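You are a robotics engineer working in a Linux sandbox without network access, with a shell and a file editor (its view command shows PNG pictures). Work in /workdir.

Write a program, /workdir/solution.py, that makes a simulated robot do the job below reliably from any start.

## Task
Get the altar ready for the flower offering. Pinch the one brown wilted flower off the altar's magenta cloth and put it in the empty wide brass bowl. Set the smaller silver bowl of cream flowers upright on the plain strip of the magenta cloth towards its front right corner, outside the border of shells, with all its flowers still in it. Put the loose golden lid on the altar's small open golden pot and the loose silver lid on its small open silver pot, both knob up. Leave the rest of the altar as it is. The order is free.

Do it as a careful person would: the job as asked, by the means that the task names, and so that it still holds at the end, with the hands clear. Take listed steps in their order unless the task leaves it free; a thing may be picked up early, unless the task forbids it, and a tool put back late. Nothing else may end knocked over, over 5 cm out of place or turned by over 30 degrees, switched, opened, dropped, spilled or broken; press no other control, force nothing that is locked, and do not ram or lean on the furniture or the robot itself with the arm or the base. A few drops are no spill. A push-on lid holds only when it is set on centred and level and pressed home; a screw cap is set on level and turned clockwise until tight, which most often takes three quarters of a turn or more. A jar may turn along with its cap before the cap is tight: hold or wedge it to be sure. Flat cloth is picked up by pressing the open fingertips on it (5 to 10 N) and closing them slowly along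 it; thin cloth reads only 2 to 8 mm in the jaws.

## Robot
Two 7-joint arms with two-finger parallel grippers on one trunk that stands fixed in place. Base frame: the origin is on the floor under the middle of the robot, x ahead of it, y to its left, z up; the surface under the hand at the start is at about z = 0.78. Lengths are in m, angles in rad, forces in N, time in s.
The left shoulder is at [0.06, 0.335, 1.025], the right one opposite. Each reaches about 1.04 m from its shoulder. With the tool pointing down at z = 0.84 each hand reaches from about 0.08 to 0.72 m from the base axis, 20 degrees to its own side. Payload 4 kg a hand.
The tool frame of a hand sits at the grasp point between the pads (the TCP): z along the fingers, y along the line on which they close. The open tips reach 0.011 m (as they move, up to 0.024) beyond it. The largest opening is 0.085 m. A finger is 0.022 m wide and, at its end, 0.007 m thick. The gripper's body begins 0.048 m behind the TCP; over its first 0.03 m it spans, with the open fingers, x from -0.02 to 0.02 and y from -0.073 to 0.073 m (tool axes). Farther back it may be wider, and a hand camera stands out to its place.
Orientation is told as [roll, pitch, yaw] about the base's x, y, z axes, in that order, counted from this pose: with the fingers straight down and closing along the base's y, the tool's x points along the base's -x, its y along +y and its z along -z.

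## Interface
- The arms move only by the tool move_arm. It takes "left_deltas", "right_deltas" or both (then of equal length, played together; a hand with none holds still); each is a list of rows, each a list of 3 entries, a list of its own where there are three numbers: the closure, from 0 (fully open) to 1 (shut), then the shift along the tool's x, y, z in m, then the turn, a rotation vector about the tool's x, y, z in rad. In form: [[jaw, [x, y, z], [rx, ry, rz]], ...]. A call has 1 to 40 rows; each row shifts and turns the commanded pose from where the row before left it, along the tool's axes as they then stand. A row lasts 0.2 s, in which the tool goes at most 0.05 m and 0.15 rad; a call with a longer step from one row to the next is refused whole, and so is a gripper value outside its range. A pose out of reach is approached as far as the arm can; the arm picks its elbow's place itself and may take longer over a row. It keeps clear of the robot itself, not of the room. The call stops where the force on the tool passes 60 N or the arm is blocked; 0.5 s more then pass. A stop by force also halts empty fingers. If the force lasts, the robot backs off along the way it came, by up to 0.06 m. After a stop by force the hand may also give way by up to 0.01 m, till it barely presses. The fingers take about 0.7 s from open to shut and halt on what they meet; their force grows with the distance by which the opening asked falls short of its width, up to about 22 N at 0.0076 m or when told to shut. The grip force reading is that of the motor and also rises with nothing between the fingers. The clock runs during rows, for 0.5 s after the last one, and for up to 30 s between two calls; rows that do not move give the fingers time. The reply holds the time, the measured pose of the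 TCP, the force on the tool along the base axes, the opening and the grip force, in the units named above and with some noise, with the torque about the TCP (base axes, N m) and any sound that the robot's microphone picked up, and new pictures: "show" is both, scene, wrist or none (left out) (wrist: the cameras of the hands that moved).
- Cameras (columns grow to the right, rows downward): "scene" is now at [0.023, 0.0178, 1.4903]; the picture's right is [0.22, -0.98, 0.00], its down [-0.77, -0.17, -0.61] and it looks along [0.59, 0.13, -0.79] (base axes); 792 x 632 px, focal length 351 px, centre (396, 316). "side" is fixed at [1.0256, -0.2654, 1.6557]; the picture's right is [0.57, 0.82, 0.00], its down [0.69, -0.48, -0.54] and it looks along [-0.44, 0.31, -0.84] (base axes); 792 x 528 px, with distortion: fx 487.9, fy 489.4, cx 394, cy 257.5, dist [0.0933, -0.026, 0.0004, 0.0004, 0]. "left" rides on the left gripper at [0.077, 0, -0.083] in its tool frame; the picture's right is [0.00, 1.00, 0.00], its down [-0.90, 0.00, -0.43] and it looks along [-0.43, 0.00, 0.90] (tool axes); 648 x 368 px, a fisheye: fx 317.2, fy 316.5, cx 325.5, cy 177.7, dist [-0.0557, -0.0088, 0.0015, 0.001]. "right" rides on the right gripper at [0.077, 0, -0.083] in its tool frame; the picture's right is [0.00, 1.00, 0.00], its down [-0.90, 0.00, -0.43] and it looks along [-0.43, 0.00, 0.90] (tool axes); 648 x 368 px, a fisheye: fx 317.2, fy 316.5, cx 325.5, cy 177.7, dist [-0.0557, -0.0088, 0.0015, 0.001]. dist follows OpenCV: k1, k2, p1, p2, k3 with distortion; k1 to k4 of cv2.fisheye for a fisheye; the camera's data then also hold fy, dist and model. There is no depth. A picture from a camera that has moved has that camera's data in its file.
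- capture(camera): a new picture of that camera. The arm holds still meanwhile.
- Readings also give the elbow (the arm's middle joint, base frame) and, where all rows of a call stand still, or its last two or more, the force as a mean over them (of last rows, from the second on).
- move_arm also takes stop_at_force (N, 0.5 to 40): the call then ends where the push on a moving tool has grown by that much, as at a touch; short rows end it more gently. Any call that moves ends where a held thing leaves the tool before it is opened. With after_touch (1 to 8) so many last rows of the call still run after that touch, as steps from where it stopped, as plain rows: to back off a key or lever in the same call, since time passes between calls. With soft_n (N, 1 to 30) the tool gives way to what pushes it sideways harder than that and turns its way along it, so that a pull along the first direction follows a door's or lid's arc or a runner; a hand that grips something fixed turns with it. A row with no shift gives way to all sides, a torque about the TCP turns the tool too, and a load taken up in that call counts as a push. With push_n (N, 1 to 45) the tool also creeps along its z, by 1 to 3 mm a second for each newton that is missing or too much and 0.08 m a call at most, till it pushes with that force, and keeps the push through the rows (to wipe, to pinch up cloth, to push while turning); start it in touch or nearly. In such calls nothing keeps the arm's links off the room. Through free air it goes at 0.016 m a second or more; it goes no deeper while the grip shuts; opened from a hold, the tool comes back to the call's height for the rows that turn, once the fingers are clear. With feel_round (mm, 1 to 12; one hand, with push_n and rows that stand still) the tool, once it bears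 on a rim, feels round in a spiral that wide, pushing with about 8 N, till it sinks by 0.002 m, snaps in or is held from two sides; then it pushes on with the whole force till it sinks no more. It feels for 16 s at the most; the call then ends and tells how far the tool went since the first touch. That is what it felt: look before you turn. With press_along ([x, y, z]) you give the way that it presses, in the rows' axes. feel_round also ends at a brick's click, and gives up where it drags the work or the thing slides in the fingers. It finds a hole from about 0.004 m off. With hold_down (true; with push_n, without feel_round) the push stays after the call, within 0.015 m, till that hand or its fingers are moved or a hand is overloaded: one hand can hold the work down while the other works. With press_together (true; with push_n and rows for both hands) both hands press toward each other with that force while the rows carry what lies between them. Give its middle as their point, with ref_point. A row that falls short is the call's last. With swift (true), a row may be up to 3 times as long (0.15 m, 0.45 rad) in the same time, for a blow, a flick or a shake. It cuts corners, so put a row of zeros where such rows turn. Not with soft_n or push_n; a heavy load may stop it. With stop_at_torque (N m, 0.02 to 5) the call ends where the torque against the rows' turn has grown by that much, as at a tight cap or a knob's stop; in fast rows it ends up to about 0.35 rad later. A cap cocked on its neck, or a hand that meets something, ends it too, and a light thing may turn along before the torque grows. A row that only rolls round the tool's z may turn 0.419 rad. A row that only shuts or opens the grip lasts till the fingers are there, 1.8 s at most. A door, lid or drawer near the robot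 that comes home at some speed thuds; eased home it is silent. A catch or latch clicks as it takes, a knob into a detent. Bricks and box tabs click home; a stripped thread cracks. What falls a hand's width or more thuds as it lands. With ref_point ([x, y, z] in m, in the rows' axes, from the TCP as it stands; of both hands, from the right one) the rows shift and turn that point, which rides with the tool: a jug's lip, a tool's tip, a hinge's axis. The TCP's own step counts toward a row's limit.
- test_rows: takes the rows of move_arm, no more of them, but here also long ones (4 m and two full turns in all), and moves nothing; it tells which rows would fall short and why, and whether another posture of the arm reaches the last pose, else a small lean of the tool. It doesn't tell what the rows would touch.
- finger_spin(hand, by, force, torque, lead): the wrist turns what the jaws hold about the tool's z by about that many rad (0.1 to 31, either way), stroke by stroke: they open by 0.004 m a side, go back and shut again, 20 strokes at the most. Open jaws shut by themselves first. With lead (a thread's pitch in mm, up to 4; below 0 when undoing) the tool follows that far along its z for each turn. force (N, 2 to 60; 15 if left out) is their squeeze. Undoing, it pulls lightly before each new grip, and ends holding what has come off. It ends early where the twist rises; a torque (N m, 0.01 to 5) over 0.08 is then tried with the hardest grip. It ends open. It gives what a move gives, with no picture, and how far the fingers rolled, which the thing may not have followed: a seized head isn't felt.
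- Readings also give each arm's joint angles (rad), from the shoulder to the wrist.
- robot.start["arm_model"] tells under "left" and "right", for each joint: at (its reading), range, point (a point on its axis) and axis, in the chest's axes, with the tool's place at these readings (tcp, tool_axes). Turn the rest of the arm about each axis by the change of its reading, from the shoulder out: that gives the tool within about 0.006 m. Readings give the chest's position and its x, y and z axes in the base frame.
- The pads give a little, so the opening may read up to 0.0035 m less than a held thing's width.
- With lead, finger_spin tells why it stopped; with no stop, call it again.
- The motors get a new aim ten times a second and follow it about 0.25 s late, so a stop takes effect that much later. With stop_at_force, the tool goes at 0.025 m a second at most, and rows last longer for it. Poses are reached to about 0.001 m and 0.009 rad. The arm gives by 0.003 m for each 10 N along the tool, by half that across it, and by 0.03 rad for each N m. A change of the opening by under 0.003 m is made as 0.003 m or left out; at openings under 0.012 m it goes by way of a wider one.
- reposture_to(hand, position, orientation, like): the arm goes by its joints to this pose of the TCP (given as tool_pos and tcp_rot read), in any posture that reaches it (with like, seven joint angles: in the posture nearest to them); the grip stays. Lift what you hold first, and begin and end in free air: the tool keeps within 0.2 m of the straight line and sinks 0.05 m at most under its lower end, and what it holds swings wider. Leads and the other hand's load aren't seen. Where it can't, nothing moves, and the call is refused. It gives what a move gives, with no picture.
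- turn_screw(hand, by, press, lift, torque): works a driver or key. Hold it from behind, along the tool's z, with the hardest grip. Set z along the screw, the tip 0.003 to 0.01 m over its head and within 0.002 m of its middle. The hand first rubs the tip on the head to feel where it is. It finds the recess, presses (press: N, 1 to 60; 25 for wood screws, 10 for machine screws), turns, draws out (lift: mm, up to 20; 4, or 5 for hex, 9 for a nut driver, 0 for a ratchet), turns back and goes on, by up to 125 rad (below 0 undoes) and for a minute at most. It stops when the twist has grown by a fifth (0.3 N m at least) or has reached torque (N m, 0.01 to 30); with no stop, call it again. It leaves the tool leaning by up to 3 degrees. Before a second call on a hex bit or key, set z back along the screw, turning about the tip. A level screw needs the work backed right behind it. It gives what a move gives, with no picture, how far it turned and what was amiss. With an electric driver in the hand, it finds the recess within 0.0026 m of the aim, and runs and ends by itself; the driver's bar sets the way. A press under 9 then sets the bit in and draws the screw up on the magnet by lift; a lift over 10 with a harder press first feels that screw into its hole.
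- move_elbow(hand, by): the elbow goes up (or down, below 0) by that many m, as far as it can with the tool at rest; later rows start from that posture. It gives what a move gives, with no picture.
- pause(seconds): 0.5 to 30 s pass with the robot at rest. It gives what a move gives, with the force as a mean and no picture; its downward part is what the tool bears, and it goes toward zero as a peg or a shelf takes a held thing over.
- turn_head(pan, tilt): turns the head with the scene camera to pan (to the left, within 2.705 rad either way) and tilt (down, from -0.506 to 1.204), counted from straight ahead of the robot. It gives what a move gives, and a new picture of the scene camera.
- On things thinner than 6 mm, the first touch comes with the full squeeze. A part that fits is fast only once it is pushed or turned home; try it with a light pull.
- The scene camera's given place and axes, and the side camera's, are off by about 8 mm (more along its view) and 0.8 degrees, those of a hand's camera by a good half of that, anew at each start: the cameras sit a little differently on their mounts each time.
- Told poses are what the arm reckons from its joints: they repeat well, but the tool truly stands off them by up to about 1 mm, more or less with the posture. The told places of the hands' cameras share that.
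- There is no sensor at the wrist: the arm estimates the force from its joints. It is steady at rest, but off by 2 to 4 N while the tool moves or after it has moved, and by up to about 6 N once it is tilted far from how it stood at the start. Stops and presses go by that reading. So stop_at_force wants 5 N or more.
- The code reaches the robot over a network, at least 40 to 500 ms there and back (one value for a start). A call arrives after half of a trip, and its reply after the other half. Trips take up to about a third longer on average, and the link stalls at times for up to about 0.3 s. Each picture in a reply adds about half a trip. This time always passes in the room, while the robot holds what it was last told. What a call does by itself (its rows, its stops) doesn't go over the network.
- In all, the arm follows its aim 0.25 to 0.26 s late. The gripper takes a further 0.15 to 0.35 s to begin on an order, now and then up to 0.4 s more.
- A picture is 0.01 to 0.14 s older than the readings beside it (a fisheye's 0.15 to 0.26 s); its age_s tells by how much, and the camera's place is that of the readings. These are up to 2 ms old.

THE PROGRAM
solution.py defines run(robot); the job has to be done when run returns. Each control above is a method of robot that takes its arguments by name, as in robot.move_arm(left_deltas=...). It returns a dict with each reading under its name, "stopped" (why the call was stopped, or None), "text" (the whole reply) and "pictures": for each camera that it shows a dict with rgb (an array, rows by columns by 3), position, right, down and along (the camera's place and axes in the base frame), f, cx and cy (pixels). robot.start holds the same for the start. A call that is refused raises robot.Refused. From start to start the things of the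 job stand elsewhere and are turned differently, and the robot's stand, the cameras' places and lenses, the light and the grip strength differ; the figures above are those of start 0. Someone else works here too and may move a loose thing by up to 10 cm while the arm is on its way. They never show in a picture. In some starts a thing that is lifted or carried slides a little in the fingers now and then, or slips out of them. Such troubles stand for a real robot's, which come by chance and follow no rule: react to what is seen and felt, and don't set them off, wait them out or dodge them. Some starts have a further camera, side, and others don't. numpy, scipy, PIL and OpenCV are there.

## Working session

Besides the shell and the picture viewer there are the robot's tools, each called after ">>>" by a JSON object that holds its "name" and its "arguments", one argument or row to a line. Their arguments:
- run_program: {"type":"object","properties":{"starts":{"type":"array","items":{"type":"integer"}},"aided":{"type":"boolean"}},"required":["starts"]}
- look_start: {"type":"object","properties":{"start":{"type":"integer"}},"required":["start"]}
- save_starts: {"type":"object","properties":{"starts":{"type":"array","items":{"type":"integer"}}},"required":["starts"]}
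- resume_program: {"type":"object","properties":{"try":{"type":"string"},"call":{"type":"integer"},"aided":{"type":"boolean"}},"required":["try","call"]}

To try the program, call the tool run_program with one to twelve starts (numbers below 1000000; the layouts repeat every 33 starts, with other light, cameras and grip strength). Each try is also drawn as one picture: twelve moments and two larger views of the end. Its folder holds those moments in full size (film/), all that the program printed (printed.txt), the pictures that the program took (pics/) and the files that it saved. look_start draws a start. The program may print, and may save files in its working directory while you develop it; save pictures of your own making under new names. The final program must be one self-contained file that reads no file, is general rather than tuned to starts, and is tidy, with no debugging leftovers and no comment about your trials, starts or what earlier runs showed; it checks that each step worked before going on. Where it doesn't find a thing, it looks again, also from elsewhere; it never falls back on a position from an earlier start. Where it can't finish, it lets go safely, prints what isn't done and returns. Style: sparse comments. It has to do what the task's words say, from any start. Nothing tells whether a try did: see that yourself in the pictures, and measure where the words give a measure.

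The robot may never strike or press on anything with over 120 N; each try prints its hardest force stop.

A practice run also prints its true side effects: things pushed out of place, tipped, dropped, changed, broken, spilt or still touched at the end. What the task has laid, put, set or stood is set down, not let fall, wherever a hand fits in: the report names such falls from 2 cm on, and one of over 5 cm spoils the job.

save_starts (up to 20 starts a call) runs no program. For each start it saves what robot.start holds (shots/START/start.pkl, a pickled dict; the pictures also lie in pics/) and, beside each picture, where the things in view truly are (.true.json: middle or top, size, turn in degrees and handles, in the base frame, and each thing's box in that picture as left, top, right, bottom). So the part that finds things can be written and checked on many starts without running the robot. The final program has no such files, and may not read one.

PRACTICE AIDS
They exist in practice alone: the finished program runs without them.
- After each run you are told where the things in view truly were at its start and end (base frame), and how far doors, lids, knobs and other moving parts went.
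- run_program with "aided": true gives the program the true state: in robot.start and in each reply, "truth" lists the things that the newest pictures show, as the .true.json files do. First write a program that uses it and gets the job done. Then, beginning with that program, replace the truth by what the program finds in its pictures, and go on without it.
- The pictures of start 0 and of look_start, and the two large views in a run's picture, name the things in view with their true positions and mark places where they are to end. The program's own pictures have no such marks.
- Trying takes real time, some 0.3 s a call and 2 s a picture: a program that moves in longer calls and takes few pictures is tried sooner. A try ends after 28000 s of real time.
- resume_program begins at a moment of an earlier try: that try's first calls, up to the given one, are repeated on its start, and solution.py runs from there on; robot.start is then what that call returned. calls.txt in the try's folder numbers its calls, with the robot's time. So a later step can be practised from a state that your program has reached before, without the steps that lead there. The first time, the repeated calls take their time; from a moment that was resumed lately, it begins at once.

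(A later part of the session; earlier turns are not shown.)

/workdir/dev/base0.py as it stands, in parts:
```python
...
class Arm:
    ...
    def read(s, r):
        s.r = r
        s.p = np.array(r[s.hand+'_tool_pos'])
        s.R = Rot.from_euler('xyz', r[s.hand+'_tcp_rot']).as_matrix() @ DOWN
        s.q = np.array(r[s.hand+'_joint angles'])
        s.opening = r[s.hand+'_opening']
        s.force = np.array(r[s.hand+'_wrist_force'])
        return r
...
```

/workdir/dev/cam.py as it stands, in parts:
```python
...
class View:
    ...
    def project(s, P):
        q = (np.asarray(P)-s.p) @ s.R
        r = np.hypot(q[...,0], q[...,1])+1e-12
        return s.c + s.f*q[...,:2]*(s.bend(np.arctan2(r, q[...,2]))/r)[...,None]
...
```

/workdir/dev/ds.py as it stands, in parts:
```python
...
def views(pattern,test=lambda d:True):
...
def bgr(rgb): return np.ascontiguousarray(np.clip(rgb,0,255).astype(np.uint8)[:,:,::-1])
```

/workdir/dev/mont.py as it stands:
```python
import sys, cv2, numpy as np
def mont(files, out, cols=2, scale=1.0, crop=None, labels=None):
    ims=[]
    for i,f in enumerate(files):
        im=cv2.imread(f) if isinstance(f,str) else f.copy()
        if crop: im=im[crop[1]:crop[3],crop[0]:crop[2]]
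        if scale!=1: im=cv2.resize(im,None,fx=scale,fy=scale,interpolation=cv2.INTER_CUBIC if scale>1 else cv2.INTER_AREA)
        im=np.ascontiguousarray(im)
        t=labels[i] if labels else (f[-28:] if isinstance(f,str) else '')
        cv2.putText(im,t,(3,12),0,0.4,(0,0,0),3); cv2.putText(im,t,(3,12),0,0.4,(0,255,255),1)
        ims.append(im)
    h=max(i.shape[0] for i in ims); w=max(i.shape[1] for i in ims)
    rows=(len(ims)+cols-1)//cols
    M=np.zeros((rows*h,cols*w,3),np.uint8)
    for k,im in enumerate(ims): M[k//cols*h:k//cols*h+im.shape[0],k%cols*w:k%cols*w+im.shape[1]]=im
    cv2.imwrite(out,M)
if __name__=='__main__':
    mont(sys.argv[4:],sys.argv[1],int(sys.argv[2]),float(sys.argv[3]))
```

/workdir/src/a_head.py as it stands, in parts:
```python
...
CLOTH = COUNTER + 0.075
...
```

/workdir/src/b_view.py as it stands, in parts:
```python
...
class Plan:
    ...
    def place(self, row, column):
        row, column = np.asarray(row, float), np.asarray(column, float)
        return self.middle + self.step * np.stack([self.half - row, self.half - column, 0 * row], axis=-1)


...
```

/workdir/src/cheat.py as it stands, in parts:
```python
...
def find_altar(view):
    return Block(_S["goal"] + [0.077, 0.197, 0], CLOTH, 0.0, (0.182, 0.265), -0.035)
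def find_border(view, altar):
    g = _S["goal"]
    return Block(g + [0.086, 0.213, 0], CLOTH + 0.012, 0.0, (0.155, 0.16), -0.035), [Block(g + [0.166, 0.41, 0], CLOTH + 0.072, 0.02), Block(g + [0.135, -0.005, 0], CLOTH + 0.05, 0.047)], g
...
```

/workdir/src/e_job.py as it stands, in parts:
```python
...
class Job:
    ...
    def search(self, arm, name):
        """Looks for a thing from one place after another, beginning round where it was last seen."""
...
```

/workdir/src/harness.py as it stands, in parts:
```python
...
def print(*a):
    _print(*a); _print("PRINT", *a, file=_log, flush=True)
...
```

>>> {"name": "run_program", "arguments": {
  "starts": [22,23,26,27,28,29],
  "aided": true
}}

```text
start 22: the program ran to its end; ended at 326 s after 202 calls; force stops 0; side effects: none; picture: runs/024_start22/film.png
truly, at the start (base frame, m): wilted jasmine flower middle [0.707, -0.239, 0.857], turned 132.0 degrees; brass offering bowl middle [0.515, -0.135, 0.802], turned -90.0 degrees; small flower bowl middle [0.62, -0.051, 0.797], turned -90.0 degrees; magenta cloth top [0.765, -0.263, 0.855], turned -92.0 degrees; golden turmeric pot lid middle [0.399, 0.061, 0.792], turned -178.0 degrees; golden turmeric pot middle [0.76, 0.149, 0.868], turned -90.0 degrees; silver kumkum pot lid middle [0.468, 0.272, 0.799], turned 102.0 degrees; silver kumkum pot middle [0.825, 0.152, 0.867], turned -112.0 degrees; white tube rack middle [0.517, -0.425, 0.9], turned -88.0 degrees; shallow white basket middle [0.517, -0.425, 0.953], turned -88.0 degrees; teaspoon middle [0.495, 0.035, 0.787], turned -82.0 degrees; cowrie shell middle [0.708, 0.09, 0.86], turned 92.0 degrees; cowrie shell middle [0.706, 0.068, 0.859], turned 93.0 degrees; soap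 paste dish middle [0.51, -0.628, 0.787], turned -90.0 degrees; cowrie shell middle [0.707, 0.038, 0.86], turned -97.0 degrees; oiled cotton wick middle [0.682, 0.26, 0.824], turned -70.0 degrees
truly, at the end (base frame, m): wilted jasmine flower middle [0.515, -0.135, 0.787], turned 178.0 degrees; brass offering bowl middle [0.515, -0.135, 0.802], turned -90.0 degrees; small flower bowl middle [0.766, -0.262, 0.872], turned -71.0 degrees; magenta cloth top [0.765, -0.263, 0.855], turned -92.0 degrees; golden turmeric pot lid middle [0.759, 0.149, 0.89], turned -155.0 degrees; golden turmeric pot middle [0.76, 0.148, 0.868], turned -91.0 degrees; silver kumkum pot lid middle [0.824, 0.151, 0.896], turned 98.0 degrees; silver kumkum pot middle [0.825, 0.152, 0.867], turned -112.0 degrees; white tube rack middle [0.517, -0.425, 0.9], turned -88.0 degrees; shallow white basket middle [0.517, -0.425, 0.953], turned -88.0 degrees; long cotton wick middle [0.537, 0.562, 0.84], turned -150.0 degrees; tamarind paste dish middle [0.51, 0.44, 0.787], turned -90.0 degrees; brass oil lamp middle [0.55, 0.57, 0.815], turned -150.0 degrees; soap paste dish middle [0.51, -0.628, 0.787], turned -90.0 degrees; steel water pot middle [0.635, -0.482, 0.813], turned -90.0 degrees
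(emulated drop) wilted flower [ 0.632 -0.195  0.888] 0.032
the wilted flower slipped out of the fingers
the wilted flower is not in the brass bowl
The altar is ready.
END golden off 1 z 0.89 tilt 0; silver off 1 z 0.896 tilt 0; flower off 0; bowl off 1 tilt 0

start 23: the program ran to its end; ended at 370 s after 230 calls; force stops 0; side effects: none; picture: runs/024_start23/film.png
truly, at the start (base frame, m): wilted jasmine flower middle [0.72, -0.191, 0.857], turned -90.0 degrees; brass offering bowl middle [0.515, -0.085, 0.802], turned -90.0 degrees; small flower bowl middle [0.62, -0.001, 0.797], turned -90.0 degrees; magenta cloth top [0.765, -0.213, 0.855], turned -92.0 degrees; golden turmeric pot lid middle [0.48, 0.226, 0.792], turned 53.0 degrees; golden turmeric pot middle [0.762, 0.214, 0.868], turned -144.0 degrees; silver kumkum pot lid middle [0.455, 0.336, 0.799], turned -93.0 degrees; silver kumkum pot middle [0.848, 0.196, 0.867], turned -90.0 degrees; white tube rack middle [0.517, -0.375, 0.9], turned -88.0 degrees; shallow white basket middle [0.517, -0.375, 0.953], turned -88.0 degrees; soap paste dish middle [0.51, -0.578, 0.787], turned -90.0 degrees; steel water jug middle [0.55, -0.68, 0.843], turned -90.0 degrees; teaspoon middle [0.495, 0.085, 0.787], turned -82.0 degrees; oiled cotton wick middle [0.682, 0.31, 0.824], turned -70.0 degrees; cowrie shell middle [0.708, 0.14, 0.86], turned 92.0 degrees; tamarind paste dish middle [0.51, 0.49, 0.787], turned -90.0 degrees
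truly, at the end (base frame, m): wilted jasmine flower middle [0.515, -0.085, 0.787], turned -10.0 degrees; brass offering bowl middle [0.515, -0.085, 0.802], turned -90.0 degrees; small flower bowl middle [0.763, -0.215, 0.872], turned -62.0 degrees; magenta cloth top [0.765, -0.213, 0.855], turned -92.0 degrees; golden turmeric pot lid middle [0.761, 0.214, 0.89], turned 58.0 degrees; golden turmeric pot middle [0.762, 0.214, 0.868], turned -144.0 degrees; silver kumkum pot lid middle [0.849, 0.195, 0.896], turned -104.0 degrees; silver kumkum pot middle [0.848, 0.195, 0.867], turned -90.0 degrees; white tube rack middle [0.517, -0.375, 0.9], turned -88.0 degrees; shallow white basket middle [0.517, -0.375, 0.953], turned -88.0 degrees; tamarind paste dish middle [0.51, 0.49, 0.787], turned -90.0 degrees; long cotton wick middle [0.537, 0.612, 0.84], turned -150.0 degrees; soap paste dish middle [0.51, -0.578, 0.787], turned -90.0 degrees; brass oil lamp middle [0.55, 0.62, 0.815], turned -150.0 degrees; steel water jug middle [0.55, -0.68, 0.843], turned -90.0 degrees; steel water pot middle [0.635, -0.432, 0.813], turned -90.0 degrees
(emulated drop) wilted flower [ 0.64  -0.146  0.894] 0.027
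the wilted flower slipped out of the fingers
the wilted flower is not in the brass bowl
the fingers met something on their way round the flower bowl
The altar is ready.
END golden off 1 z 0.89 tilt 0; silver off 1 z 0.896 tilt 0; flower off 0; bowl off 3 tilt 0

start 26: the program ran to its end; ended at 339 s after 192 calls; force stops 0; side effects: none; picture: runs/024_start26/film.png
truly, at the start (base frame, m): wilted jasmine flower middle [0.72, -0.241, 0.857], turned -90.0 degrees; brass offering bowl middle [0.515, -0.135, 0.802], turned -90.0 degrees; small flower bowl middle [0.62, -0.051, 0.797], turned -90.0 degrees; magenta cloth top [0.765, -0.263, 0.855], turned -92.0 degrees; golden turmeric pot lid middle [0.426, 0.084, 0.792], turned 51.0 degrees; golden turmeric pot middle [0.76, 0.149, 0.868], turned -90.0 degrees; silver kumkum pot lid middle [0.42, 0.26, 0.799], turned 27.0 degrees; silver kumkum pot middle [0.825, 0.149, 0.867], turned 173.0 degrees; white tube rack middle [0.517, -0.425, 0.9], turned -88.0 degrees; shallow white basket middle [0.517, -0.425, 0.953], turned -88.0 degrees; teaspoon middle [0.495, 0.035, 0.787], turned -82.0 degrees; cowrie shell middle [0.708, 0.09, 0.86], turned 92.0 degrees; cowrie shell middle [0.706, 0.068, 0.859], turned 93.0 degrees; cowrie shell middle [0.707, 0.038, 0.86], turned -97.0 degrees; soap paste dish middle [0.51, -0.628, 0.787], turned -90.0 degrees; cowrie shell middle [0.728, 0.096, 0.859], turned 1.0 degrees
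truly, at the end (base frame, m): wilted jasmine flower middle [0.462, -0.108, 0.787], turned -84.0 degrees; brass offering bowl middle [0.462, -0.108, 0.802], turned -90.0 degrees; small flower bowl middle [0.764, -0.265, 0.872], turned -70.0 degrees; magenta cloth top [0.765, -0.263, 0.855], turned -92.0 degrees; golden turmeric pot lid middle [0.759, 0.15, 0.89], turned 71.0 degrees; golden turmeric pot middle [0.76, 0.149, 0.868], turned -90.0 degrees; silver kumkum pot lid middle [0.825, 0.15, 0.896], turned 55.0 degrees; silver kumkum pot middle [0.825, 0.149, 0.867], turned 173.0 degrees; white tube rack middle [0.517, -0.425, 0.9], turned -88.0 degrees; shallow white basket middle [0.517, -0.425, 0.953], turned -88.0 degrees; long cotton wick middle [0.537, 0.562, 0.84], turned -150.0 degrees; tamarind paste dish middle [0.51, 0.44, 0.787], turned -90.0 degrees; brass oil lamp middle [0.55, 0.57, 0.815], turned -150.0 degrees; soap paste dish middle [0.51, -0.628, 0.787], turned -90.0 degrees; steel water pot middle [0.635, -0.482, 0.813], turned -90.0 degrees
(emulated drop) wilted flower [ 0.632 -0.189  0.886] 0.035
the wilted flower slipped out of the fingers
the wilted flower is not in the brass bowl
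The altar is ready.
END golden off 1 z 0.89 tilt 0; silver off 1 z 0.896 tilt 0; flower off 0; bowl off 2 tilt 0

start 27: the program ran to its end; ended at 333 s after 218 calls; force stops 0; side effects: none; picture: runs/024_start27/film.png
truly, at the start (base frame, m): wilted jasmine flower middle [0.709, -0.247, 0.857], turned -111.0 degrees; brass offering bowl middle [0.515, -0.135, 0.802], turned -90.0 degrees; small flower bowl middle [0.62, -0.051, 0.797], turned -90.0 degrees; magenta cloth top [0.765, -0.263, 0.855], turned -92.0 degrees; golden turmeric pot lid middle [0.406, 0.117, 0.792], turned -3.0 degrees; golden turmeric pot middle [0.76, 0.149, 0.868], turned -90.0 degrees; silver kumkum pot lid middle [0.426, 0.034, 0.799], turned 118.0 degrees; silver kumkum pot middle [0.866, 0.171, 0.867], turned 81.0 degrees; white tube rack middle [0.517, -0.425, 0.9], turned -88.0 degrees; shallow white basket middle [0.517, -0.425, 0.953], turned -88.0 degrees; soap paste dish middle [0.51, -0.628, 0.787], turned -90.0 degrees; teaspoon middle [0.495, 0.035, 0.787], turned -82.0 degrees; steel water jug middle [0.55, -0.73, 0.843], turned -90.0 degrees; cowrie shell middle [0.708, 0.09, 0.86], turned 92.0 degrees; cowrie shell middle [0.706, 0.068, 0.859], turned 93.0 degrees; cowrie shell middle [0.707, 0.038, 0.86], turned -97.0 degrees
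truly, at the end (base frame, m): wilted jasmine flower middle [0.514, -0.136, 0.787], turned -121.0 degrees; brass offering bowl middle [0.515, -0.135, 0.802], turned -90.0 degrees; small flower bowl middle [0.63, -0.099, 0.797], turned -79.0 degrees; magenta cloth top [0.765, -0.263, 0.855], turned -92.0 degrees; golden turmeric pot lid middle [0.758, 0.149, 0.89], turned 11.0 degrees; golden turmeric pot middle [0.759, 0.148, 0.868], turned -90.0 degrees; silver kumkum pot lid middle [0.866, 0.171, 0.896], turned 146.0 degrees; silver kumkum pot middle [0.866, 0.17, 0.867], turned 81.0 degrees; white tube rack middle [0.517, -0.425, 0.9], turned -88.0 degrees; shallow white basket middle [0.517, -0.425, 0.953], turned -88.0 degrees; long cotton wick middle [0.537, 0.562, 0.84], turned -150.0 degrees; tamarind paste dish middle [0.51, 0.44, 0.787], turned -90.0 degrees; brass oil lamp middle [0.55, 0.57, 0.815], turned -150.0 degrees; soap paste dish middle [0.51, -0.628, 0.787], turned -90.0 degrees; steel water pot middle [0.635, -0.482, 0.813], turned -90.0 degrees
(emulated drop) wilted flower [ 0.65  -0.196  0.894] 0.015
the wilted flower slipped out of the fingers
the wilted flower is not in the brass bowl
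the flower bowl slipped out of the fingers
the flower bowl is out of reach
the flower bowl is out of reach
the flower bowl is out of reach
the flower bowl is out of reach
the flower bowl is out of reach
Not done: the flower bowl onto the cloth
END golden off 1 z 0.89 tilt 0; silver off 1 z 0.896 tilt 0; flower off 1; bowl off 212 tilt 0

start 28: the program ran to its end; ended at 345 s after 210 calls; force stops 0; side effects: wilted flower was dropped, not set down; picture: runs/024_start28/film.png
truly, at the start (base frame, m): wilted jasmine flower middle [0.712, -0.258, 0.857], turned 51.0 degrees; brass offering bowl middle [0.515, -0.135, 0.802], turned -90.0 degrees; small flower bowl middle [0.62, -0.051, 0.797], turned -90.0 degrees; magenta cloth top [0.765, -0.263, 0.855], turned -92.0 degrees; golden turmeric pot lid middle [0.399, 0.101, 0.792], turned -150.0 degrees; golden turmeric pot middle [0.703, 0.153, 0.868], turned -175.0 degrees; silver kumkum pot lid middle [0.536, 0.2, 0.799], turned 32.0 degrees; silver kumkum pot middle [0.824, 0.167, 0.867], turned -38.0 degrees; white tube rack middle [0.517, -0.425, 0.9], turned -88.0 degrees; shallow white basket middle [0.517, -0.425, 0.953], turned -88.0 degrees; cowrie shell middle [0.696, -0.173, 0.86], turned 92.0 degrees; cowrie shell middle [0.706, -0.193, 0.86], turned -1.0 degrees; cowrie shell middle [0.698, -0.148, 0.859], turned 87.0 degrees; cowrie shell middle [0.699, -0.122, 0.86], turned -93.0 degrees; cowrie shell middle [0.731, -0.193, 0.859], turned 177.0 degrees; cowrie shell middle [0.702, -0.097, 0.86], turned 86.0 degrees
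truly, at the end (base frame, m): wilted jasmine flower middle [0.666, -0.237, 0.783], turned 31.0 degrees; brass offering bowl middle [0.415, -0.127, 0.802], turned -91.0 degrees; small flower bowl middle [0.764, -0.263, 0.872], turned -70.0 degrees; magenta cloth top [0.765, -0.263, 0.855], turned -92.0 degrees; golden turmeric pot lid middle [0.701, 0.153, 0.889], turned -130.0 degrees; golden turmeric pot middle [0.703, 0.153, 0.867], turned -176.0 degrees; silver kumkum pot lid middle [0.823, 0.167, 0.896], turned 8.0 degrees; silver kumkum pot middle [0.823, 0.166, 0.867], turned -38.0 degrees; white tube rack middle [0.517, -0.425, 0.9], turned -88.0 degrees; shallow white basket middle [0.517, -0.425, 0.953], turned -88.0 degrees; tamarind paste dish middle [0.51, 0.44, 0.787], turned -90.0 degrees; long cotton wick middle [0.537, 0.562, 0.84], turned -150.0 degrees; brass oil lamp middle [0.55, 0.57, 0.815], turned -150.0 degrees; soap paste dish middle [0.51, -0.628, 0.787], turned -90.0 degrees; steel water pot middle [0.635, -0.482, 0.813], turned -90.0 degrees
(emulated drop) wilted flower [ 0.657 -0.217  0.896] 0.008
the wilted flower slipped out of the fingers
the wilted flower is not in the brass bowl
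the wilted flower is nowhere to be seen
Not done: the wilted flower into the brass bowl
END golden off 2 z 0.889 tilt 0; silver off 1 z 0.896 tilt 0; flower off 274; bowl off 1 tilt 0

start 29: the program ran to its end; ended at 432 s after 209 calls; force stops 0; side effects: none; picture: runs/024_start29/film.png
truly, at the start (base frame, m): wilted jasmine flower middle [0.701, -0.29, 0.858], turned 110.0 degrees; brass offering bowl middle [0.515, -0.185, 0.802], turned -90.0 degrees; small flower bowl middle [0.62, -0.101, 0.797], turned -90.0 degrees; magenta cloth top [0.765, -0.313, 0.855], turned -92.0 degrees; golden turmeric pot lid middle [0.566, -0.003, 0.792], turned 10.0 degrees; golden turmeric pot middle [0.712, 0.117, 0.868], turned 64.0 degrees; silver kumkum pot lid middle [0.433, -0.033, 0.799], turned -83.0 degrees; silver kumkum pot middle [0.848, 0.096, 0.867], turned -90.0 degrees; white tube rack middle [0.517, -0.475, 0.9], turned -88.0 degrees; shallow white basket middle [0.517, -0.475, 0.953], turned -88.0 degrees; cowrie shell middle [0.696, -0.223, 0.86], turned 92.0 degrees; cowrie shell middle [0.706, -0.243, 0.86], turned -1.0 degrees; cowrie shell middle [0.698, -0.198, 0.859], turned 87.0 degrees; cowrie shell middle [0.699, -0.172, 0.86], turned -93.0 degrees; cowrie shell middle [0.731, -0.243, 0.859], turned 177.0 degrees; cream jasmine flower middle [0.614, -0.119, 0.808], turned 13.0 degrees
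truly, at the end (base frame, m): wilted jasmine flower middle [0.515, -0.186, 0.787], turned -12.0 degrees; brass offering bowl middle [0.515, -0.185, 0.802], turned -90.0 degrees; small flower bowl middle [0.765, -0.314, 0.872], turned -71.0 degrees; magenta cloth top [0.765, -0.313, 0.855], turned -92.0 degrees; golden turmeric pot lid middle [0.711, 0.117, 0.89], turned 17.0 degrees; golden turmeric pot middle [0.712, 0.116, 0.868], turned 64.0 degrees; silver kumkum pot lid middle [0.849, 0.095, 0.896], turned -47.0 degrees; silver kumkum pot middle [0.848, 0.096, 0.867], turned -90.0 degrees; white tube rack middle [0.517, -0.475, 0.9], turned -88.0 degrees; shallow white basket middle [0.517, -0.475, 0.953], turned -88.0 degrees; long cotton wick middle [0.537, 0.512, 0.84], turned -150.0 degrees; tamarind paste dish middle [0.51, 0.39, 0.787], turned -90.0 degrees; brass oil lamp middle [0.55, 0.52, 0.815], turned -150.0 degrees
(emulated drop) wilted flower [ 0.656 -0.251  0.898] 0.012
the wilted flower slipped out of the fingers
the wilted flower is not in the brass bowl
the flower bowl slipped out of the fingers
The altar is ready.
END golden off 1 z 0.89 tilt 0; silver off 1 z 0.896 tilt 0; flower off 1; bowl off 1 tilt 0
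```

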